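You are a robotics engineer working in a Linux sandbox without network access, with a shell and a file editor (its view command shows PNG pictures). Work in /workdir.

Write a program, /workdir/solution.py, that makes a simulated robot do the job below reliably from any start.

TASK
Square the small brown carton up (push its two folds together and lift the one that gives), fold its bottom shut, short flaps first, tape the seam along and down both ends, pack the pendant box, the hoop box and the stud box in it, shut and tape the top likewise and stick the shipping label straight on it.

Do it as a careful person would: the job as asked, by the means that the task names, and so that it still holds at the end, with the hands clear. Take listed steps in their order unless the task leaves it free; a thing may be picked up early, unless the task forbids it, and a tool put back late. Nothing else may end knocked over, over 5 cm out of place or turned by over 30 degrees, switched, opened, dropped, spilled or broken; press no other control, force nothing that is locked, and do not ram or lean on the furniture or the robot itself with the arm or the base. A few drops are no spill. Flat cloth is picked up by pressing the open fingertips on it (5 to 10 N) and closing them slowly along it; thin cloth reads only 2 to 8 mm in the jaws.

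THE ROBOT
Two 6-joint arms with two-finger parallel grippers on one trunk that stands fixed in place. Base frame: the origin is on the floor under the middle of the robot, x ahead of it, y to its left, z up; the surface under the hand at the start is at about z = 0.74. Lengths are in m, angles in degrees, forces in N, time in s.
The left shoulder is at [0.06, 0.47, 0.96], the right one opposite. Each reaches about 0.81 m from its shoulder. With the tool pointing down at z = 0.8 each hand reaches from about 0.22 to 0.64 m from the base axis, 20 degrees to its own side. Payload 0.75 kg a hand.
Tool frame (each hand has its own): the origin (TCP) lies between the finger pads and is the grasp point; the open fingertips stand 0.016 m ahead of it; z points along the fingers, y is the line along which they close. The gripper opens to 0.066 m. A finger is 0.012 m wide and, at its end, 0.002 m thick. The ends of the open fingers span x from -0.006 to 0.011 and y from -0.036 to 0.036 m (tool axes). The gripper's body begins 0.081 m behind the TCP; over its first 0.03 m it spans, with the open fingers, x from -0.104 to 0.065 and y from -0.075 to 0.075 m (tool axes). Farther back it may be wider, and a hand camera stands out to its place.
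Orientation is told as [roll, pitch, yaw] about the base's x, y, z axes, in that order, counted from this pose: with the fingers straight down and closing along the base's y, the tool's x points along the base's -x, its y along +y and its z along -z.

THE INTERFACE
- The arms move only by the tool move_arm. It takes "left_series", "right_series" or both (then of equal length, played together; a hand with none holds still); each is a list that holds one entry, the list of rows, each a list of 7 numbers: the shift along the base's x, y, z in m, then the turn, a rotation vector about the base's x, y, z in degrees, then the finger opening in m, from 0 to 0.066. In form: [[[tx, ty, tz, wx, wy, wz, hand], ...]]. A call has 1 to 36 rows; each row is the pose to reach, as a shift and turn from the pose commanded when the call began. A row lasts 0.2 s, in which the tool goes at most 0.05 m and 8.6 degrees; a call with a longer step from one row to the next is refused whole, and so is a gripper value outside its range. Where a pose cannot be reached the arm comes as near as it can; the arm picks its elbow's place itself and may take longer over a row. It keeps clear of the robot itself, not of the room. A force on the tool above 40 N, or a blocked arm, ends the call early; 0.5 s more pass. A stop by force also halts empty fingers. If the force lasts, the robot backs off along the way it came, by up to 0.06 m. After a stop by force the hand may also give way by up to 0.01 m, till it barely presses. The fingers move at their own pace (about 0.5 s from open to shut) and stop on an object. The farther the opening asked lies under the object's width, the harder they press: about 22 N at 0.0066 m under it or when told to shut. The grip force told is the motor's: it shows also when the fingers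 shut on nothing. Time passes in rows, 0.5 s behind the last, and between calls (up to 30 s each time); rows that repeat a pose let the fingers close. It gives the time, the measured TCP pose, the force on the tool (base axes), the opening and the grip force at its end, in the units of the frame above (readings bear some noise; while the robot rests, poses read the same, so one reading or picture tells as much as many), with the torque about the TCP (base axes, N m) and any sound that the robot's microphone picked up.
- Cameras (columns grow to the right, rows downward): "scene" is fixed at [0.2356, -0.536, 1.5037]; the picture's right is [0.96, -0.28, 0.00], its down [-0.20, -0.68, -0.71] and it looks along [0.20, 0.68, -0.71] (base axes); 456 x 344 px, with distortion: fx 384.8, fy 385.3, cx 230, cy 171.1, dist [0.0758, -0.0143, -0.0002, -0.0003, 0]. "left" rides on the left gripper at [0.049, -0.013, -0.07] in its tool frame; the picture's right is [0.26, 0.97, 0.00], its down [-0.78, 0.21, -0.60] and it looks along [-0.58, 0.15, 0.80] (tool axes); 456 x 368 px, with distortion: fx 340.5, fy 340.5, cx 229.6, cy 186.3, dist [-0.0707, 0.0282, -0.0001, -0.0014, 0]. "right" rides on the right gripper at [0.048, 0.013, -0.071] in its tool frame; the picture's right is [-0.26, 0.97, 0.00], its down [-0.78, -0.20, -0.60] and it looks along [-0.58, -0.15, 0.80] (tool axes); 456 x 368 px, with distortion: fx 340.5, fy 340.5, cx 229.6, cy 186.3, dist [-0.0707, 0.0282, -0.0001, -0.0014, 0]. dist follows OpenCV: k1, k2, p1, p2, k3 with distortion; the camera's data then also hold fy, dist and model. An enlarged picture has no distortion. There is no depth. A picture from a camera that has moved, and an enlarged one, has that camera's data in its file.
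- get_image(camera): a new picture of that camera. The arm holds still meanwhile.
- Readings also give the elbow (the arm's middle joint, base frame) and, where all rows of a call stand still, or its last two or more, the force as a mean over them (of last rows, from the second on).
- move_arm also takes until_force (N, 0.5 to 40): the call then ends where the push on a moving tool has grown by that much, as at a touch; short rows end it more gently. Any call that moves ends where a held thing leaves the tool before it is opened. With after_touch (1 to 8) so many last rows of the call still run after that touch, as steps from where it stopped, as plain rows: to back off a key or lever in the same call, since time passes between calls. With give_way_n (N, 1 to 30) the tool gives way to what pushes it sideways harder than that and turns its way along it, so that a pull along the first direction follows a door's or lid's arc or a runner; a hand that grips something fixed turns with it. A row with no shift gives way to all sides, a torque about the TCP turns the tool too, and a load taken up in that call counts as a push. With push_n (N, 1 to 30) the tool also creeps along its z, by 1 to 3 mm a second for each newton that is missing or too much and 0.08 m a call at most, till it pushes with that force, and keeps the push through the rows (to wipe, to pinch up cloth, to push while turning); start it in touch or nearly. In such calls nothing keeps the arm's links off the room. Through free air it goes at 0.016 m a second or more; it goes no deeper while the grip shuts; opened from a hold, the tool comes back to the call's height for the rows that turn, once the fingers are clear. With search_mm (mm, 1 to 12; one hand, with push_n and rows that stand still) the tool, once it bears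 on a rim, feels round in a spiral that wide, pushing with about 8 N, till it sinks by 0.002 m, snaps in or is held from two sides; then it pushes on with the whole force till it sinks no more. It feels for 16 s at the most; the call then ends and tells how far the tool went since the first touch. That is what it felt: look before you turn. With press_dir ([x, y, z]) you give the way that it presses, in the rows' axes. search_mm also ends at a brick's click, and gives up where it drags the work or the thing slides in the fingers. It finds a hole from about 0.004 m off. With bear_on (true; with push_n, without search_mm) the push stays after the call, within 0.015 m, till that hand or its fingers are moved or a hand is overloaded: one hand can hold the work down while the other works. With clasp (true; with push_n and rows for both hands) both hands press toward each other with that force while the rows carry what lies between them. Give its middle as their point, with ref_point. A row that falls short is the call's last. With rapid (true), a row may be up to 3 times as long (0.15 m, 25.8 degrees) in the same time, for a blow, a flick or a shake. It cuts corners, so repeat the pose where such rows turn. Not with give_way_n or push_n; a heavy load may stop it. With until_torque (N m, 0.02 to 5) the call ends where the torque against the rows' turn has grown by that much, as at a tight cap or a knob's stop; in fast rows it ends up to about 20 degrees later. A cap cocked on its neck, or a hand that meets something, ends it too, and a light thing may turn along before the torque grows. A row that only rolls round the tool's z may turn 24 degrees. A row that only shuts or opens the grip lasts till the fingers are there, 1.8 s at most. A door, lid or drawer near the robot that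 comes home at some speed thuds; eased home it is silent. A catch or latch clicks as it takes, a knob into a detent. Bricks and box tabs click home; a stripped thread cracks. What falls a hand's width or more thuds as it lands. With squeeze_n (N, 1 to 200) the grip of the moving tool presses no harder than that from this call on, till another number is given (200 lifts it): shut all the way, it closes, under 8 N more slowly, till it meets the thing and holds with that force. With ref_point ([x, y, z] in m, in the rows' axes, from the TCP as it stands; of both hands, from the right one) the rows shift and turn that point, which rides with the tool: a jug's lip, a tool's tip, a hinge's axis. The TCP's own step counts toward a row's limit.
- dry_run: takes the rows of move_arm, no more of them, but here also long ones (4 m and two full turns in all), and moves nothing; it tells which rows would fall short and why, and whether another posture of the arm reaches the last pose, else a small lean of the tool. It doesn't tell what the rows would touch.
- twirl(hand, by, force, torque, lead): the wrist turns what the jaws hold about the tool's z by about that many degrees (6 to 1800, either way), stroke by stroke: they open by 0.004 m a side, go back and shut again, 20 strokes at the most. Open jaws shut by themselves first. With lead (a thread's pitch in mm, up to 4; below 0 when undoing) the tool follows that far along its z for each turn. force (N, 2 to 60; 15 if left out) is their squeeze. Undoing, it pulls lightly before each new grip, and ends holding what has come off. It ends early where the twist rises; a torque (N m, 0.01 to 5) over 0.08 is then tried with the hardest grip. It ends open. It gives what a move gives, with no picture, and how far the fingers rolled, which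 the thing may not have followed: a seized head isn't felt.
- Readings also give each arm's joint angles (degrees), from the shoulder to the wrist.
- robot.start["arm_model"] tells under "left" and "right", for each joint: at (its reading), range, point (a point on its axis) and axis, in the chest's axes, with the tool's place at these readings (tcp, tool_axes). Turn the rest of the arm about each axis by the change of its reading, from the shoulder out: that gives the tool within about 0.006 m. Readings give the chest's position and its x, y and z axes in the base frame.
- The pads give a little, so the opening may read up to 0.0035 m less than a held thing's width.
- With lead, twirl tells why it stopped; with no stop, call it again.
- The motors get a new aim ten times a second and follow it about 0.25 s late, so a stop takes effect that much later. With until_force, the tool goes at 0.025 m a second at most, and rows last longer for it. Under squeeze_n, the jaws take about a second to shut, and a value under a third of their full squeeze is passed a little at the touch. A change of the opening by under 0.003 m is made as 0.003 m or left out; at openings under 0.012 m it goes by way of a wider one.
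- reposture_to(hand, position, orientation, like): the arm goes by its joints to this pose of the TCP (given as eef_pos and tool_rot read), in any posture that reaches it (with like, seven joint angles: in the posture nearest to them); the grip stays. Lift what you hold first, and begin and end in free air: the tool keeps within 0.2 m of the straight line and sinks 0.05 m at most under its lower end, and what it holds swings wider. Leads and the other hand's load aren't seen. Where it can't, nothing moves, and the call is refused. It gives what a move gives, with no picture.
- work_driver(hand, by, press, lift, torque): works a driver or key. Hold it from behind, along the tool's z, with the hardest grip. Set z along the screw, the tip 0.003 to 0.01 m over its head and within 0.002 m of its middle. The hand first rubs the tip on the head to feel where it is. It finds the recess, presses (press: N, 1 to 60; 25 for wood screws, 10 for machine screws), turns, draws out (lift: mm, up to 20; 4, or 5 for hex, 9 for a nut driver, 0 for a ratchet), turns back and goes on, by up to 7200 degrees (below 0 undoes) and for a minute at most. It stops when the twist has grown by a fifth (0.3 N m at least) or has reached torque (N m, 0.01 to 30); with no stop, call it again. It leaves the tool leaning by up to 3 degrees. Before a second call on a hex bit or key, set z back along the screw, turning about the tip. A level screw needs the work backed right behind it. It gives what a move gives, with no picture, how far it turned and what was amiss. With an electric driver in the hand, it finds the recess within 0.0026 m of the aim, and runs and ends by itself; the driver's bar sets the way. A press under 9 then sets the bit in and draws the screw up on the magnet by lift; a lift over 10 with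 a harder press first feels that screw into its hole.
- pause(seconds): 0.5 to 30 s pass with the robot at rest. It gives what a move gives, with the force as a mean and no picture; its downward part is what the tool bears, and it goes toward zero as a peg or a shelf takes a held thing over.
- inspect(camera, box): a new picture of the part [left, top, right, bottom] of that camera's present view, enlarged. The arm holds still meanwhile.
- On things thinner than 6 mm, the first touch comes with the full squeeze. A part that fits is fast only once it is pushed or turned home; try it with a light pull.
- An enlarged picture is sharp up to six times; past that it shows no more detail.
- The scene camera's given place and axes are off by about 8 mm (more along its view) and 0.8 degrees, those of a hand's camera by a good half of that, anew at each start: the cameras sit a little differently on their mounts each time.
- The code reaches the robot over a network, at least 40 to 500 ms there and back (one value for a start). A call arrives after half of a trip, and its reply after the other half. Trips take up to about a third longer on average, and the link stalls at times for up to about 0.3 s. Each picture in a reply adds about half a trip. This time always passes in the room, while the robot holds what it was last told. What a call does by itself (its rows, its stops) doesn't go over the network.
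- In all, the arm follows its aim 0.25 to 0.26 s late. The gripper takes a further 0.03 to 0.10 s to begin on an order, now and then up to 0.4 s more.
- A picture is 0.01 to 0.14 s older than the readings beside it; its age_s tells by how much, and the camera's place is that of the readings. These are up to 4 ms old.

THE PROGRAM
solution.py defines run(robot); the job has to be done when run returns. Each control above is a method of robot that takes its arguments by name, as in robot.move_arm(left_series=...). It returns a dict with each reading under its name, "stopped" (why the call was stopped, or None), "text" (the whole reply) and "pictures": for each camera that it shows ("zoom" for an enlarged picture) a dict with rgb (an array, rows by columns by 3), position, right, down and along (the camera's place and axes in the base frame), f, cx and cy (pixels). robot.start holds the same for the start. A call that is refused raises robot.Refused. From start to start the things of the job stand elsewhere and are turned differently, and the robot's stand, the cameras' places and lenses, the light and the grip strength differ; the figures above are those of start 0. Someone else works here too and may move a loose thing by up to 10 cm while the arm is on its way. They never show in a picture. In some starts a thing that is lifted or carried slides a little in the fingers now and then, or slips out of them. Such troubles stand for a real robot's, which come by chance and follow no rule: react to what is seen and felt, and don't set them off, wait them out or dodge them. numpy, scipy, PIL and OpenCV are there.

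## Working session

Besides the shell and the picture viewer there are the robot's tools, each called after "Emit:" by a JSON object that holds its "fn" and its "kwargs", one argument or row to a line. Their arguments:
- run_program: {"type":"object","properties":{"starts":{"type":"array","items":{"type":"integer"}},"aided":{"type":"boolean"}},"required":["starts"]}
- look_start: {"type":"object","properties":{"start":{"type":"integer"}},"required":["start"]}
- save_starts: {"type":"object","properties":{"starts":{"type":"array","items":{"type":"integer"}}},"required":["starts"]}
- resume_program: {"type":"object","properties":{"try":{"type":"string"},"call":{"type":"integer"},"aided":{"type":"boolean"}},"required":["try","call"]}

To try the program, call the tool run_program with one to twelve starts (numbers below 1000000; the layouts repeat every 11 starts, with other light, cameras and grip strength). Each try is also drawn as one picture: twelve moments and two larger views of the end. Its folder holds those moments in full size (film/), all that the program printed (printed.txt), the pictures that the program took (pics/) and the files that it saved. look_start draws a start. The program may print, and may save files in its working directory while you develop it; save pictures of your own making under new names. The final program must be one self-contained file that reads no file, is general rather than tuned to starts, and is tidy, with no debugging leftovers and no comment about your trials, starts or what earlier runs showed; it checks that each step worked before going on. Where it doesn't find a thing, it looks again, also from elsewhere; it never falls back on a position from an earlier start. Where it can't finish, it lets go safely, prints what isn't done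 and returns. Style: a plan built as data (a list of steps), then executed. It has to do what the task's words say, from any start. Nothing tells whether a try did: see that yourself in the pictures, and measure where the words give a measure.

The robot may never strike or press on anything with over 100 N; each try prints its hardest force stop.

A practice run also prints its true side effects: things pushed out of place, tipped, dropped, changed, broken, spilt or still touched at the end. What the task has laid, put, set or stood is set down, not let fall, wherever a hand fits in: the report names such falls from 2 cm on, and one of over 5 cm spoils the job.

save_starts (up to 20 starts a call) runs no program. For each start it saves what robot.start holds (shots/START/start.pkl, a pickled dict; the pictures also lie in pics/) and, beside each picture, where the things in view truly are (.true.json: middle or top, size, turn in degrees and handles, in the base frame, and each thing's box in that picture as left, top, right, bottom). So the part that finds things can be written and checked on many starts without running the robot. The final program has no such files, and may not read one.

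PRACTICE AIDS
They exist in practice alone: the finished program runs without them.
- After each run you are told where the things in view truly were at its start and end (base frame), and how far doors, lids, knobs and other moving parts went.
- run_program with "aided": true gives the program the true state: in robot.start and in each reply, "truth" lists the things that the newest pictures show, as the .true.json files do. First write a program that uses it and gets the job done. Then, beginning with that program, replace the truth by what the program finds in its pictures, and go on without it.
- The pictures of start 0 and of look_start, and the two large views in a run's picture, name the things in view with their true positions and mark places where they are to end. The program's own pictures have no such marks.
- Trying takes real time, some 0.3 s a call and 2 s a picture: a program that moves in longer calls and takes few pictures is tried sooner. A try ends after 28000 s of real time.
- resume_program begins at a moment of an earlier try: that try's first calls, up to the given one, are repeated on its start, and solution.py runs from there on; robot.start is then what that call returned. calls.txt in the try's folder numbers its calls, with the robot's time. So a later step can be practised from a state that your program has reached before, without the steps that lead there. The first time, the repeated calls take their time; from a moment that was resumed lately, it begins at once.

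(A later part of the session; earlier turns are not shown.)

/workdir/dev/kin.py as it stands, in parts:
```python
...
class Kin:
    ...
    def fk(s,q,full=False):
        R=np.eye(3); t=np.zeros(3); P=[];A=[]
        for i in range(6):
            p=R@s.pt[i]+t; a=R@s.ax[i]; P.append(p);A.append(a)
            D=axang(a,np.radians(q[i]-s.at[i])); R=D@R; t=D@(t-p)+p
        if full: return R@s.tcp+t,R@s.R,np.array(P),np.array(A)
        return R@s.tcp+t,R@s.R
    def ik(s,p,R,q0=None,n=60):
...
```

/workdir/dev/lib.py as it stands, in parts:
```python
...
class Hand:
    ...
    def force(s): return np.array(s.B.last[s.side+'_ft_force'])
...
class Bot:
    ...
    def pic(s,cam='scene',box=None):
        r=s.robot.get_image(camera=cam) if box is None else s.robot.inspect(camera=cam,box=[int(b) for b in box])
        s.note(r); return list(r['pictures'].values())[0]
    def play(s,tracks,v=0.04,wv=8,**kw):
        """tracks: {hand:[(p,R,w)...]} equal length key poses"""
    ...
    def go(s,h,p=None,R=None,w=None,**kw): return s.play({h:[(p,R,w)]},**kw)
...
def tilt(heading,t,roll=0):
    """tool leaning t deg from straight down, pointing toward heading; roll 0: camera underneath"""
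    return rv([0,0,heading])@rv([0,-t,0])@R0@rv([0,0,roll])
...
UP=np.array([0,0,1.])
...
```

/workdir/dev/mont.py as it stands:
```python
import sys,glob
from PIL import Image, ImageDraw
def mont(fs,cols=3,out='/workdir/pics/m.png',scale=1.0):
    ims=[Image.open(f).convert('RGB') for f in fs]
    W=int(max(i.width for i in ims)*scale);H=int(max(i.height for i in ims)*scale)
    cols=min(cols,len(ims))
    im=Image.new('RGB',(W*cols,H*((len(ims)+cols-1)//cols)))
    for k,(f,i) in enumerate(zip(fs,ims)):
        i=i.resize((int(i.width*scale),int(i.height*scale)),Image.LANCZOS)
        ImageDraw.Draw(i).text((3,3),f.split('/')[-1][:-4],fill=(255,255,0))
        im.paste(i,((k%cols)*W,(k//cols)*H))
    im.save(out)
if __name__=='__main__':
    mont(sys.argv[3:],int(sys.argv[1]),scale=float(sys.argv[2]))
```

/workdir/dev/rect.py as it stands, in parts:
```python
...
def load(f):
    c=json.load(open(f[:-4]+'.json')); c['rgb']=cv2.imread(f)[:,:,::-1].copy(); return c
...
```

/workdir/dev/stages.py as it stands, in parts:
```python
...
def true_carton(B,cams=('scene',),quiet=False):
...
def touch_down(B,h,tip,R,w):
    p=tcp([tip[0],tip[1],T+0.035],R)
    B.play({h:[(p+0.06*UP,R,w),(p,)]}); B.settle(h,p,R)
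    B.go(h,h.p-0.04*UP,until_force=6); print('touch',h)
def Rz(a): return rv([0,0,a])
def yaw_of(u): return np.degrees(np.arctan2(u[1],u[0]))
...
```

Emit:
{"fn": "resume_program", "kwargs": {
  "try": "014_start7",
  "call": 46,
  "aided": true
}}

```text
start 7: the program ran to its end; ended at 84 s after 18 calls; force stops 0; side effects: none; picture: runs/016_start7/film.png
truly, at the start (base frame, m): pendant box middle [0.26, -0.044, 0.757], turned 0.0 degrees; small brown carton inside top [0.33, 0.275, 0.818], turned -90.0 degrees; hoop box middle [0.549, 0.082, 0.757], turned -180.0 degrees; stud box middle [0.413, -0.146, 0.757], turned 34.0 degrees; shipping label middle [0.563, -0.05, 0.815], turned -90.0 degrees; small brown carton right wall middle [0.37, 0.1, 0.744], turned to 2.0 degrees (shut 90.0, open 0.0); small brown carton left wall middle [0.37, 0.3, 0.748], turned to 2.0 degrees (shut 90.0, open 0.0); small brown carton back wall middle [0.37, 0.125, 0.751], turned to 178.0 degrees (shut 90.0, open 0.0); small brown carton right bottom flap middle [0.29, 0.1, 0.744], turned to -0.0 degrees (shut 90.0, open 0.0); small brown carton left top flap middle [0.45, 0.3, 0.748], turned to 0.0 degrees (shut 90.0, open 0.0); small brown carton front top flap middle [0.454, 0.275, 0.742], turned to 0.0 degrees (shut 90.0, open 0.0); small brown carton back bottom flap middle [0.286, 0.125, 0.751], turned to 0.0 degrees (shut 90.0, open 0.0); small brown carton right top flap middle [0.45, 0.1, 0.744], turned to -0.0 degrees (shut 90.0, open 0.0); small brown carton left bottom flap middle [0.29, 0.3, 0.748], turned to 0.0 degrees (shut 90.0, open 0.0); small brown carton back top flap middle [0.454, 0.125, 0.751], turned to 0.0 degrees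 (shut 90.0, open 0.0); small brown carton front bottom flap middle [0.286, 0.275, 0.742], turned to 0.0 degrees (shut 90.0, open 0.0)
truly, at the end (base frame, m): small brown carton middle [0.355, 0.102, 0.742], turned -87.0 degrees; small brown carton inside top [0.315, 0.1, 0.818], turned -87.0 degrees; hoop box middle [0.549, 0.082, 0.757], turned -180.0 degrees; stud box middle [0.285, -0.47, 0.757], turned 2.0 degrees; shipping label middle [0.563, -0.05, 0.815], turned -90.0 degrees; small brown carton left wall middle [0.353, 0.127, 0.748], turned to 2.0 degrees (shut 90.0, open 0.0); small brown carton left top flap middle [0.433, 0.132, 0.748], turned to 0.0 degrees (shut 90.0, open 0.0); small brown carton right wall middle [0.364, -0.073, 0.744], turned to 2.0 degrees (shut 90.0, open 0.0); small brown carton back wall middle [0.363, -0.047, 0.751], turned to 178.0 degrees (shut 90.0, open 0.0); small brown carton left bottom flap middle [0.274, 0.123, 0.748], turned to 0.0 degrees (shut 90.0, open 0.0); small brown carton front top flap middle [0.438, 0.107, 0.742], turned to 0.1 degrees (shut 90.0, open 0.0); small brown carton back bottom flap middle [0.279, -0.052, 0.751], turned to 0.0 degrees (shut 90.0, open 0.0); small brown carton front bottom flap middle [0.271, 0.098, 0.742], turned to 0.1 degrees (shut 90.0, open 0.0); small brown carton back top flap middle [0.446, -0.043, 0.751], turned to 0.0 degrees (shut 90.0, open 0.0); black fan pendant middle [0.505, -0.315, 0.77], turned -90.0 degrees; label feeder middle [0.601, -0.05, 0.777], turned -90.0 degrees
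truly, parts that move: small brown carton right wall turns from 90 (shut) to 0 (open) degrees: 2 at the start, 2 to 2 on the way, 2 at the end; small brown carton left wall turns from 90 (shut) to 0 (open) degrees: 2 at the start, 2 to 2 on the way, 2 at the end; small brown carton back wall turns from 90 (shut) to 0 (open) degrees: 178 at the start, 178 to 178 on the way, 178 at the end; small brown carton right bottom flap turns from 90 (shut) to 0 (open) degrees: -0 at the start, -0 to -0 on the way, 0 at the end; small brown carton left top flap turns from 90 (shut) to 0 (open) degrees: 0 at the start, 0 to 0 on the way, 0 at the end; small brown carton front top flap turns from 90 (shut) to 0 (open) degrees: 0 at the start, 0 to 0.1 on the way, 0.1 at the end; small brown carton back bottom flap turns from 90 (shut) to 0 (open) degrees: 0 at the start, 0 to 0 on the way, 0 at the end; small brown carton right top flap turns from 90 (shut) to 0 (open) degrees: -0 at the start, -0 to -0 on the way, -0 at the end
  t69.1 carton [0.357 0.041 0.746] u [ 0.05 -1.    0.  ] v [1.   0.05 0.  ] phi 2.0 bB:0 bt:0 fB:0 ft:0 lB:0 lt:0 rB:0 rt:-0
   stopped: stopped in row 1 (right hand): the force on the tool changed by as much as was asked; the 
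r [ 0.3667 -0.1561  0.768 ] dp [0. 0. 0.] dR [0. 0. 0.] F [-1.9 -2.   1.1] w 0.025
   stopped: stopped in row 2 (left hand): the force on the tool changed by as much as was asked; the c
l [0.3525 0.1989 0.7676] dp [0. 0. 0.] dR [0. 0. 0.] F [ 1.9 -2.   0.3] w 0.059 r [ 0.3666 -0.1557  0.7682] dp [-0.1  0.4  0.2] dR [-0.2  0.1  0.2] F [ 1.2 -0.1  0.1] w 0.0255
  t76.8 carton [0.359 0.026 0.746] u [ 0.05 -1.    0.  ] v [ 1.    0.05 -0.  ] phi 2.0 bB:0 bt:0 fB:0 ft:0 lB:0 lt:0 rB:0 rt:-0
10 [ 2.2 -0.9  1.7] r [ 0.3619 -0.1451  0.7929] dp [-4.  -3.3 -6.1] dR [-0.8  1.1  0.1] F [-1.  -1.2 -5.1] w 0.0257
  t78.8 carton [0.359 0.027 0.746] u [ 0.05 -1.    0.  ] v [1.   0.05 0.  ] phi 2.0 bB:0 bt:0 fB:0 ft:0 lB:0 lt:0 rB:0 rt:-0
20 [ 1.2 -1.   1.3] r [ 0.3635 -0.1375  0.8158] dp [-2.1 -2.4 -8.5] dR [-1.  1.  0.] F [-0.7 -1.5 -5.4] w 0.0257
  t80.2 carton [0.359 0.027 0.746] u [ 0.05 -1.    0.  ] v [1.   0.05 0.  ] phi 2.0 bB:0 bt:0 fB:0 ft:0 lB:0 lt:0 rB:0
30 [ 1.6 -1.4  1.3] r [ 0.3629 -0.1281  0.8398] dp [-2.1 -4.1 -8.2] dR [-1.  1.  0.] F [-1.7 -1.2 -6.3] w 0.0257
  t82.0 carton [0.359 0.027 0.746] u [ 0.05 -1.    0.  ] v [1.   0.05 0.  ] phi 2.0 bB:0 bt:0 fB:0 ft:0 lB:0 lt:0 rB:0
40 [ 0.9 -1.9  2. ] r [ 0.3644 -0.1134  0.8599] dp [ 0.2 -4.3 -9.5] dR [-1.1  0.9  0.1] F [-1.1 -0.7 -4.9] w 0.0257
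  t83.5 carton [0.359 0.027 0.746] u [ 0.05 -1.    0.  ] v [1.   0.05 0.  ] phi 2.0 bB:0 bt:0 fB:0 ft:0 lB:0 lt:0 rB:0
```

```bash
cd /workdir; python3 dev/mont.py 3 1.2 $(ls runs/016_start7/pics/*right*.png | tail -2) $(ls runs/016_start7/pics/*scene*.png | tail -5 | head -1)
```

```text
(no output)
```

View /workdir/pics/m.png

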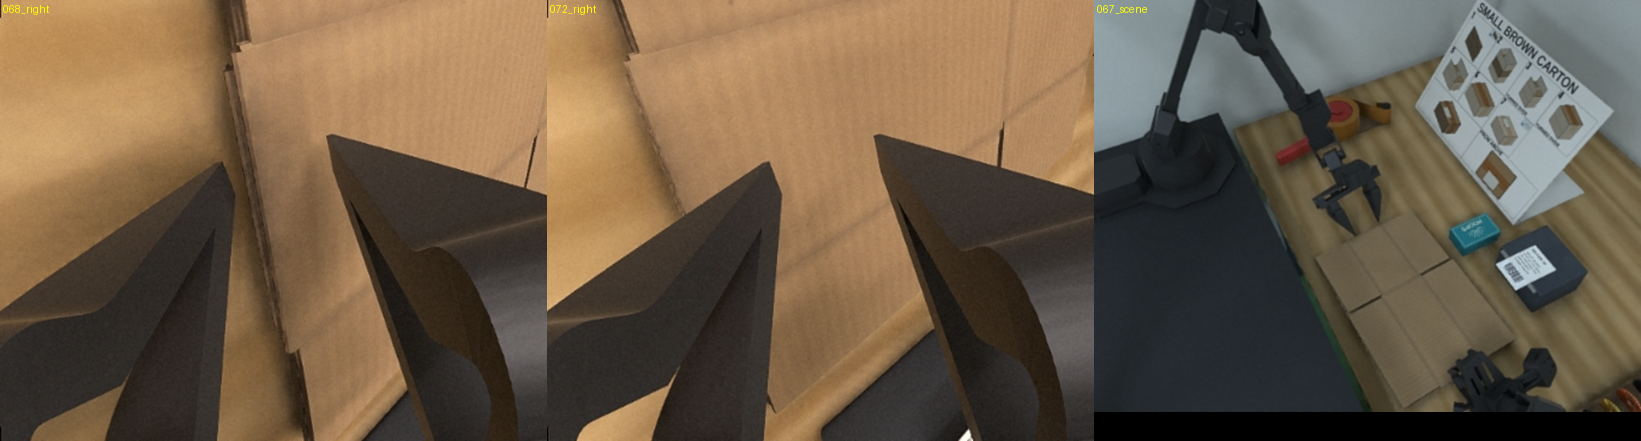

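```bash
cd /workdir; cat > solution.py <<'E'
import sys,time; sys.path.insert(0,'/workdir/dev')
from stages import *
def run(robot):
    B=Bot(robot); L,R=B.L,B.R; B.scene=B.pic('scene')
    o,Rc,phi=true_carton(B); u=Rc[:,0]; c=o-0.075*u; RR=R.R; R.w=0.01
    B.go(R,R.p+0.02*UP,w=0.026); B.go(R,R.p-0.012*u)
    B.go(R,R.p-0.03*UP,until_force=6); print(R)
    B.go(L,L.p+0.004*UP); B.go(L,L.p+0.03*u,v=0.01); f0=R.force
    for k in range(8):
        B.go(L,L.p+0.004*u); print(L,R.force)
        if (R.force-f0)@u>4: break
    true_carton(B); B.pic('right')
    p0=R.p.copy(); 
    for a in range(10,81,10):
        B.go(R,p0+0.15*(np.cos(np.radians(a))-1)*u+0.15*np.sin(np.radians(a))*UP-0.012*u+0.005*UP,v=0.01); print(a,L.force,R)
        if a in(20,60): B.pic('right')
        if true_carton(B)[2]<3 and a>=40: break
E
```

```text
(no output)
```

Emit:
{"fn": "resume_program", "kwargs": {
  "try": "014_start7",
  "call": 46,
  "aided": true
}}

```text
start 7: the program ran to its end; ended at 90 s after 26 calls; force stops 0; side effects: order carton left is still touched; picture: runs/017_start7/film.png
truly, at the start (base frame, m): pendant box middle [0.26, -0.044, 0.757], turned 0.0 degrees; small brown carton inside top [0.33, 0.275, 0.818], turned -90.0 degrees; hoop box middle [0.549, 0.082, 0.757], turned -180.0 degrees; stud box middle [0.413, -0.146, 0.757], turned 34.0 degrees; shipping label middle [0.563, -0.05, 0.815], turned -90.0 degrees; small brown carton right wall middle [0.37, 0.1, 0.744], turned to 2.0 degrees (shut 90.0, open 0.0); small brown carton left wall middle [0.37, 0.3, 0.748], turned to 2.0 degrees (shut 90.0, open 0.0); small brown carton back wall middle [0.37, 0.125, 0.751], turned to 178.0 degrees (shut 90.0, open 0.0);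 small brown carton right bottom flap middle [0.29, 0.1, 0.744], turned to -0.0 degrees (shut 90.0, open 0.0); small brown carton left top flap middle [0.45, 0.3, 0.748], turned to 0.0 degrees (shut 90.0, open 0.0); small brown carton front top flap middle [0.454, 0.275, 0.742], turned to 0.0 degrees (shut 90.0, open 0.0); small brown carton back bottom flap middle [0.286, 0.125, 0.751], turned to 0.0 degrees (shut 90.0, open 0.0); small brown carton right top flap middle [0.45, 0.1, 0.744], turned to -0.0 degrees (shut 90.0, open 0.0); small brown carton left bottom flap middle [0.29, 0.3, 0.748], turned to 0.0 degrees (shut 90.0, open 0.0); small brown carton back top flap middle [0.454, 0.125, 0.751], turned to 0.0 degrees (shut 90.0, open 0.0); small brown carton front bottom flap middle [0.286, 0.275, 0.742], turned to 0.0 degrees (shut 90.0, open 0.0)
truly, at the end (base frame, m): small brown carton middle [0.355, 0.107, 0.742], turned -87.0 degrees; small brown carton inside top [0.315, 0.105, 0.818], turned -87.0 degrees; hoop box middle [0.549, 0.082, 0.757], turned -180.0 degrees; stud box middle [0.285, -0.47, 0.757], turned 2.0 degrees; shipping label middle [0.563, -0.05, 0.815], turned -90.0 degrees; small brown carton left wall middle [0.353, 0.132, 0.748], turned to 2.0 degrees (shut 90.0, open 0.0); small brown carton left top flap middle [0.433, 0.136, 0.748], turned to 0.0 degrees (shut 90.0, open 0.0); small brown carton left bottom flap middle [0.273, 0.128, 0.748], turned to 0.0 degrees (shut 90.0, open 0.0); small brown carton front top flap middle [0.438, 0.111, 0.742], turned to 0.1 degrees (shut 90.0, open 0.0); small brown carton right wall middle [0.363, -0.068, 0.744], turned to 2.0 degrees (shut 90.0, open 0.0); small brown carton back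 wall middle [0.362, -0.043, 0.751], turned to 178.0 degrees (shut 90.0, open 0.0); small brown carton front bottom flap middle [0.271, 0.103, 0.742], turned to 0.1 degrees (shut 90.0, open 0.0); small brown carton back bottom flap middle [0.278, -0.047, 0.751], turned to 0.0 degrees (shut 90.0, open 0.0); small brown carton back top flap middle [0.446, -0.039, 0.751], turned to 0.0 degrees (shut 90.0, open 0.0); black fan pendant middle [0.505, -0.315, 0.77], turned -90.0 degrees; label feeder middle [0.601, -0.05, 0.777], turned -90.0 degrees
truly, parts that move: small brown carton right wall turns from 90 (shut) to 0 (open) degrees: 2 at the start, 2 to 2 on the way, 2 at the end; small brown carton left wall turns from 90 (shut) to 0 (open) degrees: 2 at the start, 2 to 2 on the way, 2 at the end; small brown carton back wall turns from 90 (shut) to 0 (open) degrees: 178 at the start, 178 to 178 on the way, 178 at the end; small brown carton right bottom flap turns from 90 (shut) to 0 (open) degrees: -0 at the start, -0 to -0 on the way, 0 at the end; small brown carton left top flap turns from 90 (shut) to 0 (open) degrees: 0 at the start, 0 to 0 on the way, 0 at the end; small brown carton front top flap turns from 90 (shut) to 0 (open) degrees: 0 at the start, 0 to 0.1 on the way, 0.1 at the end; small brown carton back bottom flap turns from 90 (shut) to 0 (open) degrees: 0 at the start, 0 to 0 on the way, 0 at the end; small brown carton right top flap turns from 90 (shut) to 0 (open) degrees: -0 at the start, -0 to -0 on the way, -0 at the end
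  t69.1 carton [0.357 0.041 0.746] u [ 0.05 -1.    0.  ] v [1.   0.05 0.  ] phi 2.0 bB:0 bt:0 fB:0 ft:0 lB:0 lt:0 rB:0 rt:-0
   stopped: stopped in row 1 (right hand): the force on the tool changed by as much as was asked; the 
r [ 0.3666 -0.156   0.768 ] dp [0. 0. 0.] dR [0. 0. 0.] F [-1.8 -1.9  1. ] w 0.025
l [0.3509 0.2007 0.7684] dp [-0.3  2.5 -0.3] dR [ 0.1 -0.2 -0.2] F [-3.5  2.6  2.5] w 0.059 [-4.7 -4.9  4.7]
l [0.3513 0.1972 0.7692] dp [-0.1  2.9  0.5] dR [ 0.  -0.3 -0.2] F [-3.1  3.4  3.8] w 0.059 [-3.8 -3.5  2.9]
l [0.3502 0.1939 0.7692] dp [-1.4  3.6  0.5] dR [ 0.1 -0.3 -0.2] F [-2.9  2.   1.3] w 0.059 [-4.  -3.6  3.9]
l [0.3507 0.1896 0.77  ] dp [-1.1  3.3  1.3] dR [ 0.  -0.3 -0.2] F [-3.8  2.1  4. ] w 0.059 [-3.9 -4.2  3.2]
l [0.3507 0.1851 0.7698] dp [-1.4  2.8  1.1] dR [ 0.1 -0.3 -0.3] F [-2.7  2.9  2.6] w 0.059 [-3.6 -3.6  2.9]
l [0.352  0.1811 0.7692] dp [-0.3  2.8  0.5] dR [ 0.1 -0.3 -0.2] F [-3.8  2.9  3.7] w 0.059 [-3.9 -4.   2.4]
l [0.3531 0.1776 0.7688] dp [0.6 3.3 0.1] dR [ 0.  -0.3 -0. ] F [-4.3  3.8  5.3] w 0.059 [-2.2 -3.   2.1]
l [0.3527 0.1735 0.7689] dp [0.  3.2 0.2] dR [ 0.1 -0.3 -0.1] F [-5.1  3.3  3.9] w 0.059 [-2.7 -2.3  2.5]
  t82.5 carton [0.358 0.032 0.746] u [ 0.05 -1.    0.  ] v [ 1.    0.05 -0.  ] phi 2.0 bB:0 bt:0 fB:0 ft:0 lB:0 lt:0 rB:0 rt:-0
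10 [-4.   3.   3.4] r [ 0.3632 -0.144   0.7899] dp [-2.6 -2.3 -9.1] dR [-0.9  0.8  0.1] F [-1.2 -0.9 -5.4] w 0.0257
  t84.5 carton [0.358 0.032 0.746] u [ 0.05 -1.    0.  ] v [ 1.    0.05 -0.  ] phi 2.0 bB:0 bt:0 fB:0 ft:0 lB:0 lt:0 rB:0 rt:-0
20 [-3.1  2.7  3.8] r [ 0.3633 -0.1382  0.8159] dp [-2.2 -3.2 -8.4] dR [-1.1  0.5  0. ] F [-0.7 -0.6 -6.1] w 0.0257
  t86.0 carton [0.358 0.032 0.746] u [ 0.05 -1.    0.  ] v [ 1.    0.05 -0.  ] phi 2.0 bB:0 bt:0 fB:0 ft:0 lB:0 lt:0 rB:0 rt:-0
30 [-2.9  3.   3.1] r [ 0.3627 -0.1276  0.8388] dp [-2.2 -3.7 -9.2] dR [-1.1  0.6  0.1] F [-0.4 -0.8 -5.2] w 0.0257
  t87.7 carton [0.358 0.032 0.746] u [ 0.05 -1.    0.  ] v [ 1.    0.05 -0.  ] phi 2.0 bB:0 bt:0 fB:0 ft:0 lB:0 lt:0 rB:0 rt:-0
40 [-3.4  2.5  4.2] r [ 0.3626 -0.1115  0.8588] dp [ -1.5  -2.5 -10.6] dR [-1.2  0.6  0.1] F [ 0.1 -0.6 -5.7] w 0.0257
  t89.2 carton [0.358 0.032 0.746] u [ 0.05 -1.    0.  ] v [ 1.    0.05 -0.  ] phi 2.0 bB:0 bt:0 fB:0 ft:0 lB:0 lt:0 rB:0 rt:-0
```

```bash
cd /workdir; grep -n "56.1" runs/014_start7/calls.txt; cat >> dev/stages.py <<'E'
def arc(phi,u,r=0.15): return r*(np.cos(np.radians(phi))*u+np.sin(np.radians(phi))*UP)
def open_blank(B):
    L,R=B.L,B.R
    o,Rc,phi=true_carton(B); yaw=yaw_of(Rc[:,0]); u=Rz(yaw)[:,0]; c=o-0.075*u
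    RL=tilt(yaw,47); RR=tilt(yaw+180,25)
    touch_down(B,L,c-0.115*u,RL,0.06); B.go(L,L.p-0.002*UP)
    touch_down(B,R,c+0.27*u,RR,0.06); B.go(R,R.p+0.005*UP); B.go(R,R.p-0.02*u,v=0.01)
    for k in range(10):
        B.go(R,R.p-0.005*u); print(R,L.force)
        if R.force@u>12: break
    true_carton(B)
    p0=R.p.copy()
    for a in range(10,81,10):
        B.go(R,p0+arc(a,u)-arc(0,u),v=0.01); print(a,L.force,R)
        if a%20==0: true_carton(B)
    B.go(R,R.pos+0.07*u+0.03*UP,v=0.01); B.go(R,R.p+0.05*u+0.03*UP)
    true_carton(B)
E
cat > solution.py <<'E'
import sys,time; sys.path.insert(0,'/workdir/dev')
from stages import *
def run(robot):
    B=Bot(robot); L,R=B.L,B.R; B.scene=B.pic('scene')
    open_blank(B)
E
```

```text
37:37 56.1 s move_arm
```

```bash
cd /workdir; sed -n 34,42p runs/014_start7/calls.txt
```

```text
34 52.4 s move_arm
35 53.4 s move_arm
36 54.3 s move_arm
37 56.1 s move_arm
38 56.3 s get_image
39 58.6 s move_arm
40 59.5 s move_arm
41 60.4 s move_arm
42 62.5 s move_arm
```

Emit:
{"fn": "resume_program", "kwargs": {
  "try": "014_start7",
  "call": 37,
  "aided": true
}}

```text
start 7: the program ran to its end; ended at 96 s after 38 calls; force stops 0; side effects: none; picture: runs/018_start7/film.png
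truly, at the start (base frame, m): pendant box middle [0.26, -0.044, 0.757], turned 0.0 degrees; small brown carton inside top [0.33, 0.275, 0.818], turned -90.0 degrees; hoop box middle [0.549, 0.082, 0.757], turned -180.0 degrees; stud box middle [0.413, -0.146, 0.757], turned 34.0 degrees; shipping label middle [0.563, -0.05, 0.815], turned -90.0 degrees; small brown carton right wall middle [0.37, 0.1, 0.744], turned to 2.0 degrees (shut 90.0, open 0.0); small brown carton left wall middle [0.37, 0.3, 0.748], turned to 2.0 degrees (shut 90.0, open 0.0); small brown carton back wall middle [0.37, 0.125, 0.751], turned to 178.0 degrees (shut 90.0, open 0.0); small brown carton right bottom flap middle [0.29, 0.1, 0.744], turned to -0.0 degrees (shut 90.0, open 0.0); small brown carton left top flap middle [0.45, 0.3, 0.748], turned to 0.0 degrees (shut 90.0, open 0.0); small brown carton front top flap middle [0.454, 0.275, 0.742], turned to 0.0 degrees (shut 90.0, open 0.0); small brown carton back bottom flap middle [0.286, 0.125, 0.751], turned to 0.0 degrees (shut 90.0, open 0.0); small brown carton right top flap middle [0.45, 0.1, 0.744], turned to -0.0 degrees (shut 90.0, open 0.0); small brown carton left bottom flap middle [0.29, 0.3, 0.748], turned to 0.0 degrees (shut 90.0, open 0.0); small brown carton back top flap middle [0.454, 0.125, 0.751], turned to 0.0 degrees (shut 90.0, open 0.0); small brown carton front bottom flap middle [0.286, 0.275, 0.742], turned to 0.0 degrees (shut 90.0, open 0.0)
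truly, at the end (base frame, m): small brown carton inside top [0.318, 0.14, 0.818], turned -88.0 degrees; hoop box middle [0.549, 0.082, 0.757], turned -180.0 degrees; shipping label middle [0.563, -0.05, 0.815], turned -90.0 degrees; small brown carton left wall middle [0.357, 0.166, 0.748], turned to 2.0 degrees (shut 90.0, open 0.0); small brown carton left bottom flap middle [0.277, 0.163, 0.748], turned to 0.0 degrees (shut 90.0, open 0.0); small brown carton left top flap middle [0.437, 0.168, 0.748], turned to 0.0 degrees (shut 90.0, open 0.0); small brown carton front bottom flap middle [0.274, 0.138, 0.742], turned to 0.1 degrees (shut 90.0, open 0.0); small brown carton front top flap middle [0.441, 0.143, 0.742], turned to 0.1 degrees (shut 90.0, open 0.0); small brown carton back wall middle [0.362, -0.009, 0.751], turned to 178.0 degrees (shut 90.0, open 0.0); small brown carton back top flap middle [0.446, -0.007, 0.751], turned to 0.0 degrees (shut 90.0, open 0.0); small brown carton back bottom flap middle [0.278, -0.012, 0.751], turned to 0.0 degrees (shut 90.0, open 0.0); red tape gun middle [0.404, 0.504, 0.769], turned 10.0 degrees; label feeder middle [0.601, -0.05, 0.777], turned -90.0 degrees; black fan pendant middle [0.505, -0.315, 0.77], turned -90.0 degrees; gold fan pendant middle [0.541, -0.315, 0.77], turned -90.0 degrees; copper fan pendant middle [0.577, -0.315, 0.77], turned -90.0 degrees
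truly, parts that move: small brown carton right wall turns from 90 (shut) to 0 (open) degrees: 2 at the start, 2 to 2 on the way, 2 at the end; small brown carton left wall turns from 90 (shut) to 0 (open) degrees: 2 at the start, 2 to 2 on the way, 2 at the end; small brown carton back wall turns from 90 (shut) to 0 (open) degrees: 178 at the start, 178 to 178 on the way, 178 at the end; small brown carton right bottom flap turns from 90 (shut) to 0 (open) degrees: -0 at the start, -0 to -0 on the way, 0 at the end; small brown carton left top flap turns from 90 (shut) to 0 (open) degrees: 0 at the start, 0 to 0 on the way, 0 at the end; small brown carton front top flap turns from 90 (shut) to 0 (open) degrees: 0 at the start, 0 to 0.1 on the way, 0.1 at the end; small brown carton back bottom flap turns from 90 (shut) to 0 (open) degrees: 0 at the start, 0 to 0 on the way, 0 at the end; small brown carton right top flap turns from 90 (shut) to 0 (open) degrees: -0 at the start, -0 to -0 on the way, 0 at the end
 F [-6.7 -6.4  3.6] w 0.0595 [-0.5 -0.3  0. ]
r [ 0.3625 -0.1277  0.7708] dp [-2.  -1.   1.9] dR [-0.3 -0.2  0.2] F [-5.8 -6.3  2.9] w 0.0595 [-0.7  0.2 -0.1]
r [ 0.3619 -0.1243  0.7705] dp [-2.4 -2.5  1.6] dR [-0.3 -0.1  0.3] F [-5.8 -5.8  2.7] w 0.0595 [-1.4  0.4  0.5]
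r [ 0.3625 -0.1187  0.77  ] dp [-1.5 -1.9  1.1] dR [-0.3 -0.2  0.2] F [-6.3 -6.5  4.3] w 0.0595 [-1.3 -0.8  0.7]
r [ 0.3622 -0.1136  0.7698] dp [-1.5 -1.8  0.9] dR [-0.3 -0.2  0.2] F [-5.4 -7.1  3.7] w 0.0595 [-2.2  0.1  0.4]
r [ 0.3637 -0.1091  0.7704] dp [ 0.2 -2.3  1.5] dR [-0.3 -0.3  0.2] F [-6.9 -9.   5.5] w 0.0597 [-0.6  1.   0. ]
r [ 0.3646 -0.1078  0.7701] dp [ 1.4 -6.   1.2] dR [-0.4 -0.1  0.1] F [ -6.9 -11.1   7.9] w 0.06 [-0.4  2.3 -0.4]
r [ 0.3658 -0.1059  0.7701] dp [ 2.9 -9.1  1.2] dR [-0.7 -0.   0. ] F [ -8.5 -13.2   8.8] w 0.06 [0.  3.3 2.1]
  t80.7 carton [0.359 0.067 0.747] u [ 0.04 -1.   -0.03] v [1.   0.04 0.  ] phi 2.0 bB:0 bt:0 fB:0 ft:0 lB:0 lt:0 rt:-0
10 [-0.7  1.8  1. ] r [ 0.3582 -0.0997  0.7833] dp [ -4.6  -5.2 -11.6] dR [-1.2  0.8  0.4] F [-0.7 -2.7 -5.9] w 0.0595
20 [1.  0.7 1.7] r [ 0.3589 -0.0927  0.8075] dp [ -3.5  -4.9 -12.7] dR [-1.3  0.8  0.3] F [-0.5 -1.2 -5.6] w 0.0595
  t83.4 carton [0.36  0.066 0.746] u [ 0.03 -1.    0.  ] v [ 1.    0.03 -0.  ] phi 2.0 bB:0 bt:0 fB:0 ft:0 lB:0 lt:0 rt:0
30 [-0.5  1.   1. ] r [ 0.3577 -0.0812  0.8306] dp [ -4.2  -4.5 -13.3] dR [-1.4  0.8  0.3] F [-0.3 -1.  -5.2] w 0.0595
40 [0.  0.6 0.7] r [ 0.359  -0.0647  0.8501] dp [ -2.1  -3.  -15.2] dR [-1.5  0.8  0.3] F [ 0.  -0.8 -5.8] w 0.0595
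  t86.2 carton [0.36  0.066 0.746] u [ 0.03 -1.    0.  ] v [ 1.    0.03 -0.  ] phi 2.0 bB:0 bt:0 fB:0 ft:0 lB:0 lt:0 rt:0
50 [-0.1  1.6  0.9] r [ 0.3586 -0.0464  0.8722] dp [ -1.5  -3.1 -11.6] dR [-1.3  0.6  0.3] F [-1.3 -3.4 -3.1] w 0.0595
60 [-0.5 -0.3  1.3] r [ 0.3587 -0.0236  0.8964] dp [-0.2 -1.7 -2.4] dR [-0.6 -0.1  0.3] F [-6.1 -9.4 -0.4] w 0.0595
  t88.9 carton [0.36  0.066 0.746] u [ 0.03 -1.    0.  ] v [ 1.    0.03 -0.  ] phi 2.0 bB:0 bt:0 fB:0 ft:0 lB:0 lt:0 rt:0
70 [-0.3  0.8  0.6] r [0.3583 0.0015 0.9067] dp [ 0.6 -0.3 -3.2] dR [-0.7 -0.1  0.3] F [-7.2 -9.3 -0.9] w 0.0595
80 [-1.1  0.7  1.5] r [0.3572 0.0266 0.9122] dp [ 0.9 -0.4 -4.4] dR [-0.8 -0.1  0.3] F [ -7.2 -10.4  -1.8] w 0.0595
  t91.7 carton [0.36  0.066 0.746] u [ 0.03 -1.    0.  ] v [ 1.    0.03 -0.  ] phi 2.0 bB:0 bt:0 fB:0 ft:0 lB:0 lt:0 rt:0
  t95.2 carton [0.36  0.066 0.746] u [ 0.03 -1.    0.  ] v [ 1.    0.03 -0.  ] phi 2.0 bB:0 bt:0 fB:0 ft:0 lB:0 lt:0 rt:0
```

```bash
cd /workdir; cat > solution.py <<'E'
import sys,time; sys.path.insert(0,'/workdir/dev')
from stages import *
def run(robot):
    B=Bot(robot); L,R=B.L,B.R; rng=np.random.default_rng(1); log=[]
    B.play({L:[([0.36,0.25,1.0],R0)],R:[([0.36,-0.25,1.0],R0)]})
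    for base in range(4):
        P={L:np.array([[0.36,0.25,1.0],[0.3,0.4,0.92],[0.38,0.14,0.95],[0.36,0.2,0.95]][base])}; P[R]=P[L]*[1,-1,1]
        Q={L:tilt(-90,[0,0,40,70][base]),R:tilt(90,[0,0,40,70][base])}
        B.play({h:[(P[h],Q[h])] for h in (L,R)})
        for k in range(10):
            B.play({h:[(P[h]+rng.uniform(-0.025,0.025,3),rv(rng.uniform(-8,8,3))@Q[h])] for h in (L,R)},v=0.02)
            for h in (L,R): log.append((h.side,h.p,h.R,h.pos,h.rot,h.q,h.force,np.array(B.last[h.side+'_ft_torque'])))
    pickle.dump((robot.start['arm_model'],log),open('log.pkl','wb'))
E
```

```text
(no output)
```

Emit:
{"fn": "run_program", "kwargs": {
  "starts": [12,16],
  "aided": true
}}

```text
start 12: the program ran to its end; ended at 56 s after 45 calls; force stops 0; side effects: none; picture: runs/019_start12/film.png
truly, at the start (base frame, m): small brown carton middle [0.415, 0.256, 0.742], turned -82.0 degrees; pendant box middle [0.272, -0.022, 0.757], turned 99.0 degrees; small brown carton inside top [0.376, 0.25, 0.818], turned -82.0 degrees; hoop box middle [0.381, -0.129, 0.757], turned -95.0 degrees; stud box middle [0.269, -0.157, 0.757], turned 151.0 degrees; shipping label middle [0.536, -0.104, 0.815], turned -77.0 degrees; small brown carton left bottom flap middle [0.332, 0.269, 0.748], turned to 0.0 degrees (shut 90.0, open 0.0); small brown carton front bottom flap middle [0.332, 0.243, 0.742], turned to 0.0 degrees (shut 90.0, open 0.0); small brown carton back bottom flap middle [0.354, 0.095, 0.751], turned to 0.0 degrees (shut 90.0, open 0.0); small brown carton left wall middle [0.412, 0.28, 0.748], turned to 2.0 degrees (shut 90.0, open 0.0); small brown carton back wall middle [0.437, 0.107, 0.751], turned to 178.0 degrees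 (shut 90.0, open 0.0); small brown carton right bottom flap middle [0.362, 0.071, 0.744], turned to -0.0 degrees (shut 90.0, open 0.0); small brown carton left top flap middle [0.491, 0.292, 0.748], turned to 0.0 degrees (shut 90.0, open 0.0); small brown carton front top flap middle [0.498, 0.268, 0.742], turned to 0.0 degrees (shut 90.0, open 0.0); small brown carton back top flap middle [0.52, 0.12, 0.751], turned to 0.0 degrees (shut 90.0, open 0.0); label feeder middle [0.573, -0.095, 0.777], turned -77.0 degrees
truly, at the end (base frame, m): small brown carton middle [0.415, 0.256, 0.742], turned -82.0 degrees; pendant box middle [0.272, -0.022, 0.757], turned 99.0 degrees; small brown carton inside top [0.376, 0.25, 0.818], turned -82.0 degrees; hoop box middle [0.381, -0.129, 0.757], turned -95.0 degrees; stud box middle [0.269, -0.157, 0.757], turned 151.0 degrees; shipping label middle [0.536, -0.104, 0.815], turned -77.0 degrees; small brown carton left bottom flap middle [0.332, 0.269, 0.748], turned to 0.0 degrees (shut 90.0, open 0.0); small brown carton left wall middle [0.412, 0.28, 0.748], turned to 2.0 degrees (shut 90.0, open 0.0); small brown carton front bottom flap middle [0.332, 0.243, 0.742], turned to 0.0 degrees (shut 90.0, open 0.0); small brown carton back wall middle [0.437, 0.107, 0.751], turned to 178.0 degrees (shut 90.0, open 0.0); small brown carton back bottom flap middle [0.354, 0.095, 0.751], turned to 0.0 degrees (shut 90.0, open 0.0); small brown carton left top flap middle [0.491, 0.292, 0.748], turned to 0.0 degrees (shut 90.0, open 0.0); small brown carton front top flap middle [0.498, 0.268, 0.742], turned to 0.0 degrees (shut 90.0, open 0.0); small brown carton right bottom flap middle [0.362, 0.071, 0.744], turned to -0.0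 degrees (shut 90.0, open 0.0); black fan pendant middle [0.505, -0.315, 0.77], turned -90.0 degrees; small brown carton back top flap middle [0.52, 0.12, 0.751], turned to 0.0 degrees (shut 90.0, open 0.0)
truly, parts that move: small brown carton left bottom flap turns from 90 (shut) to 0 (open) degrees: 0 at the start, 0 to 0 on the way, 0 at the end; small brown carton front bottom flap turns from 90 (shut) to 0 (open) degrees: 0 at the start, 0 to 0 on the way, 0 at the end; small brown carton back bottom flap turns from 90 (shut) to 0 (open) degrees: 0 at the start, 0 to 0 on the way, 0 at the end; small brown carton left wall turns from 90 (shut) to 0 (open) degrees: 2 at the start, 2 to 2 on the way, 2 at the end; small brown carton back wall turns from 90 (shut) to 0 (open) degrees: 178 at the start, 178 to 178 on the way, 178 at the end; small brown carton right bottom flap turns from 90 (shut) to 0 (open) degrees: -0 at the start, -0 to -0 on the way, -0 at the end; small brown carton left top flap turns from 90 (shut) to 0 (open) degrees: 0 at the start, 0 to 0 on the way, 0 at the end; small brown carton front top flap turns from 90 (shut) to 0 (open) degrees: 0 at the start, 0 to 0 on the way, 0 at the end

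start 16: the program ran to its end; ended at 60 s after 45 calls; force stops 0; side effects: none; picture: runs/019_start16/film.png
truly, at the start (base frame, m): pendant box middle [0.284, -0.09, 0.757], turned -120.0 degrees; small brown carton inside top [0.28, 0.275, 0.818], turned -90.0 degrees; hoop box middle [0.411, -0.108, 0.757], turned -144.0 degrees; stud box middle [0.503, 0.13, 0.757], turned 129.0 degrees; shipping label middle [0.513, -0.05, 0.815], turned -90.0 degrees; small brown carton left top flap middle [0.4, 0.3, 0.748], turned to 0.0 degrees (shut 90.0, open 0.0); small brown carton front top flap middle [0.404, 0.275, 0.742], turned to 0.0 degrees (shut 90.0, open 0.0); small brown carton left wall middle [0.32, 0.3, 0.748], turned to 2.0 degrees (shut 90.0, open 0.0); small brown carton left bottom flap middle [0.24, 0.3, 0.748], turned to 0.0 degrees (shut 90.0, open 0.0); small brown carton back top flap middle [0.404, 0.125, 0.751], turned to 0.0 degrees (shut 90.0, open 0.0); red tape gun middle [0.354, 0.504, 0.769], turned 10.0 degrees; small brown carton back wall middle [0.32, 0.125, 0.751], turned to 178.0 degrees (shut 90.0, open 0.0); small brown carton right top flap middle [0.4, 0.1, 0.744], turned to -0.0 degrees (shut 90.0, open 0.0); small brown carton right wall middle [0.32, 0.1, 0.744], turned to 2.0 degrees (shut 90.0, open 0.0); small brown carton back bottom flap middle [0.236, 0.125, 0.751], turned to 0.0 degrees (shut 90.0, open 0.0); leaflet middle [0.689, 0.28, 0.873], turned -90.0 degrees
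truly, at the end (base frame, m): pendant box middle [0.284, -0.09, 0.757], turned -120.0 degrees; small brown carton inside top [0.28, 0.275, 0.818], turned -90.0 degrees; hoop box middle [0.411, -0.108, 0.757], turned -144.0 degrees; stud box middle [0.503, 0.13, 0.757], turned 129.0 degrees; shipping label middle [0.513, -0.05, 0.815], turned -90.0 degrees; small brown carton back top flap middle [0.404, 0.125, 0.751], turned to 0.0 degrees (shut 90.0, open 0.0); small brown carton front top flap middle [0.404, 0.275, 0.742], turned to 0.0 degrees (shut 90.0, open 0.0); small brown carton back wall middle [0.32, 0.125, 0.751], turned to 178.0 degrees (shut 90.0, open 0.0); small brown carton left top flap middle [0.4, 0.3, 0.748], turned to 0.0 degrees (shut 90.0, open 0.0); small brown carton left wall middle [0.32, 0.3, 0.748], turned to 2.0 degrees (shut 90.0, open 0.0); black fan pendant middle [0.455, -0.315, 0.77], turned -90.0 degrees; gold fan pendant middle [0.491, -0.315, 0.77], turned -90.0 degrees; small brown carton back bottom flap middle [0.236, 0.125, 0.751], turned to 0.0 degrees (shut 90.0, open 0.0); small brown carton left bottom flap middle [0.24, 0.3, 0.748], turned to 0.0 degrees (shut 90.0, open 0.0); copper fan pendant middle [0.527, -0.315, 0.77], turned -90.0 degrees; label feeder middle [0.551, -0.05, 0.777], turned -90.0 degrees
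truly, parts that move: small brown carton left top flap turns from 90 (shut) to 0 (open) degrees: 0 at the start, 0 to 0 on the way, 0 at the end; small brown carton front top flap turns from 90 (shut) to 0 (open) degrees: 0 at the start, 0 to 0 on the way, 0 at the end; small brown carton left wall turns from 90 (shut) to 0 (open) degrees: 2 at the start, 2 to 2 on the way, 2 at the end; small brown carton left bottom flap turns from 90 (shut) to 0 (open) degrees: 0 at the start, 0 to 0 on the way, 0 at the end; small brown carton back top flap turns from 90 (shut) to 0 (open) degrees: 0 at the start, 0 to 0 on the way, 0 at the end; small brown carton back wall turns from 90 (shut) to 0 (open) degrees: 178 at the start, 178 to 178 on the way, 178 at the end; small brown carton right top flap turns from 90 (shut) to 0 (open) degrees: -0 at the start, -0 to -0 on the way, -0 at the end; small brown carton right wall turns from 90 (shut) to 0 (open) degrees: 2 at the start, 2 to 2 on the way, 2 at the end
```

```bash
cd /workdir; cat > dev/fitarm.py <<'E'
import sys; sys.path.insert(0,'/workdir/dev')
from kin import *
import cv2
tiles=[]
for run in ('019_start12','019_start16'):
    am,log=pickle.load(open(f'runs/{run}/log.pkl','rb'))
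    for side in ('left','right'):
        K=Kin({'arm_model':am,'chest position':[0,0,0.96]},side); D=[];TT=[];Q=[];E=[]
        for s,pc,Rc,p,R,q,F,M in log:
            if s!=side: continue
            qm=K.ik(p,R,q)[0]; qc=K.ik(pc,Rc,q)[0]; pp,RR,P,A=K.fk(qm,True)
            J=np.vstack([np.cross(A,pp-P).T,A.T]); TT.append(J.T@np.r_[F,M]); D.append(qm-qc); Q.append(qc); E.append(np.r_[(K.fk(q)[0]-p)*1000,qm-q])
        D=np.array(D);TT=np.array(TT);dq=np.diff(np.array(Q),axis=0)
        print(run,side,'fk err',abs(np.array(E)).max(0).round(1))
        for j in range(6):
            m=abs(dq[:,j])>1.5; s=np.sign(dq[m,j]); d=D[1:][m,j]; t=TT[1:][m,j]
            a=np.polyfit(s,d,1); b=np.polyfit(s,t,1)
            print('  j',j+1,'lag',a.round(2),'res',np.std(d-np.polyval(a,s)).round(2),'tau',b.round(2),'res',np.std(t-np.polyval(b,s)).round(2),'kp',round(b[0]/np.radians(a[0]),1))
E
python3 dev/fitarm.py
```

```text
019_start12 left fk err [0.5 0.5 0.7 0.1 0.1 0.1 0.1 0.1 0.2]
  j 1 lag [-0.41 -0.58] res 0.3 tau [-0.21 -0.06] res 0.62 kp 30.1
  j 2 lag [-0.53  0.52] res 0.38 tau [-0.24  0.2 ] res 0.63 kp 26.2
  j 3 lag [-0.5  -0.74] res 0.31 tau [-1.59  0.05] res 0.99 kp 182.4
  j 4 lag [-0.52  0.55] res 0.97 tau [ 0.28 -0.13] res 0.27 kp -31.3
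  j 5 lag [-0.29  1.67] res 0.43 tau [ 0.42 -0.22] res 1.01 kp -84.3
  j 6 lag [-0.52 -0.23] res 1.16 tau [-0.07 -0.02] res 0.04 kp 8.1
019_start12 right fk err [0.7 0.5 0.8 0.1 0.1 0.1 0.2 0.1 0.1]
  j 1 lag [-0.35 -0.65] res 0.34 tau [-0.3   0.04] res 0.57 kp 47.8
  j 2 lag [-0.56  0.29] res 0.6 tau [-0.28  0.19] res 0.77 kp 28.4
  j 3 lag [-0.56 -1.14] res 0.52 tau [-1.94 -0.09] res 0.92 kp 197.9
  j 4 lag [-0.43  0.27] res 1.29 tau [ 0.26 -0.07] res 0.28 kp -34.0
  j 5 lag [-0.47  2.4 ] res 0.77 tau [ 0.88 -0.12] res 0.82 kp -108.4
  j 6 lag [-0.7   0.13] res 1.44 tau [-0.07 -0.02] res 0.06 kp 6.1
019_start16 left fk err [0.6 0.6 0.6 0.1 0.1 0.1 0.1 0.1 0.1]
  j 1 lag [-0.3  -0.57] res 0.24 tau [-0.17  0.01] res 0.64 kp 31.7
  j 2 lag [-0.54  0.6 ] res 0.37 tau [-0.25  0.2 ] res 0.6 kp 26.6
  j 3 lag [-0.42 -0.58] res 0.38 tau [-1.67 -0.01] res 1.01 kp 230.6
  j 4 lag [-0.44  0.66] res 0.76 tau [ 0.28 -0.09] res 0.29 kp -35.7
  j 5 lag [-0.25  1.31] res 0.3 tau [ 0.46 -0.23] res 1.07 kp -107.3
  j 6 lag [-0.43 -0.5 ] res 0.96 tau [-0.07 -0.01] res 0.04 kp 9.4
019_start16 right fk err [0.6 0.6 0.5 0.1 0.1 0.1 0.1 0.1 0.1]
  j 1 lag [-0.35 -0.69] res 0.32 tau [-0.32 -0.05] res 0.58 kp 52.8
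  j 2 lag [-0.56  0.38] res 0.51 tau [-0.3   0.13] res 0.75 kp 30.8
  j 3 lag [-0.45 -1.03] res 0.41 tau [-1.76 -0.15] res 0.94 kp 226.3
  j 4 lag [-0.41  0.05] res 1.28 tau [ 0.2  -0.06] res 0.26 kp -28.7
  j 5 lag [-0.39  2.35] res 0.68 tau [ 0.83 -0.11] res 0.77 kp -120.8
  j 6 lag [-0.61  0.12] res 1.4 tau [-0.07 -0.02] res 0.05 kp 6.5
```

```bash
cd /workdir; cat > dev/fitarm.py <<'E'
import sys; sys.path.insert(0,'/workdir/dev')
from kin import *
from scipy.optimize import least_squares
for run in ('019_start12','019_start16'):
    am,log=pickle.load(open(f'runs/{run}/log.pkl','rb'))
    for side in ('left','right'):
        K=Kin({'arm_model':am,'chest position':[0,0,0.96]},side); G=[l for l in log if l[0]==side]
        qm=np.array([K.ik(l[3],l[4],l[5])[0] for l in G]); qc=np.array([K.ik(l[1],l[2],l[5])[0] for l in G]); Ji=[];JJ=[]
        for q in qc:
            pp,RR,P,A=K.fk(q,True); J=np.vstack([np.cross(A,pp-P).T,A.T]); JJ.append(J)
            Ji.append(np.degrees(np.linalg.inv(J)@np.block([[np.eye(3)/1000,np.zeros((3,3))],[np.zeros((3,3)),np.radians(RR)]])))
        Ji=np.array(Ji); D=(qm-qc)[1:]; dq=np.diff(qc,axis=0); S=np.sign(dq); m=abs(dq)>2; m[[9,19,29]]=False
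        def res(x): return ((D-Ji[1:]@x[:6]-S*x[6:12]-x[12:18]*[0,1,1,0,1,0]))
        x=least_squares(lambda x:np.r_[res(x)[m],x[12:]*0.05],np.zeros(18)).x
        print(run,side,'off',x[:6].round(1),'lag',x[6:12].round(2),'bias',x[12:].round(2),'res',np.array([res(x)[m[:,j],j].std() for j in range(6)]).round(2))
        # force reading against joint deflection
        Dd=np.radians(qm-qc-Ji@x[:6]); F=np.array([l[6] for l in G])
        A=np.vstack([np.linalg.inv(J).T[:3]*d for J,d in zip(JJ,Dd)]); k=np.linalg.lstsq(A,F.ravel(),rcond=None)[0]; print('   kp',k.round(1),'res',(A@k-F.ravel()).std().round(2),F.std().round(2))
        A=np.vstack([np.linalg.pinv(J[:3]).T*d for J,d in zip(JJ,Dd)]); k=np.linalg.lstsq(A,F.ravel(),rcond=None)[0]; print('   kp',k.round(1),'res',(A@k-F.ravel()).std().round(2))
E
python3 dev/fitarm.py
```

```text
019_start12 left off [ 0.3 -0.6  7.5  1.  -0.8 -0. ] lag [-0.38 -0.59 -0.57 -0.35 -0.32 -0.44] bias [ 0.    0.69  0.52  0.   -0.22  0.  ] res [0.13 0.25 0.2  0.21 0.2  0.23]
   kp [ 50.7  81.4  84.   56.8 -49.6  -6.8] res 1.69 3.76
   kp [   55.8    69.6   118.2   -24.      7.7 20468.9] res 2.41
019_start12 right off [-2.1 -0.  10.9 -1.3 -0.8 -0. ] lag [-0.39 -0.56 -0.61 -0.28 -0.31 -0.44] bias [-0.    1.03  0.15  0.   -0.19  0.  ] res [0.16 0.29 0.25 0.17 0.27 0.23]
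   kp [ 40.1  38.2 116.6   2.1 -48.5  -0.9] res 1.96 4.25
   kp [    52.1     34.9    199.5     91.3    -39.8 -39909.4] res 2.32
019_start16 left off [ 0.7 -0.6  6.5  0.7 -0.9  0.1] lag [-0.27 -0.58 -0.49 -0.33 -0.24 -0.38] bias [ 0.    0.79  0.42  0.   -0.19  0.  ] res [0.14 0.25 0.2  0.21 0.2  0.24]
   kp [ 46.7  79.8  98.3  35.6 -57.   -6.2] res 1.92 3.95
   kp [   55.3    67.9   139.3    -5.6    14.  21746.2] res 2.62
019_start16 right off [-1.1 -1.   9.4 -1.2 -0.5 -0.1] lag [-0.36 -0.56 -0.5  -0.25 -0.23 -0.37] bias [-0.    0.92  0.26  0.   -0.06  0.  ] res [0.17 0.22 0.18 0.19 0.21 0.24]
   kp [ 41.8  54.  118.2 -21.6 -33.6   4.9] res 1.79 4.0
   kp [    57.      46.1    206.8    170.8    -26.  303365.5] res 2.14
```

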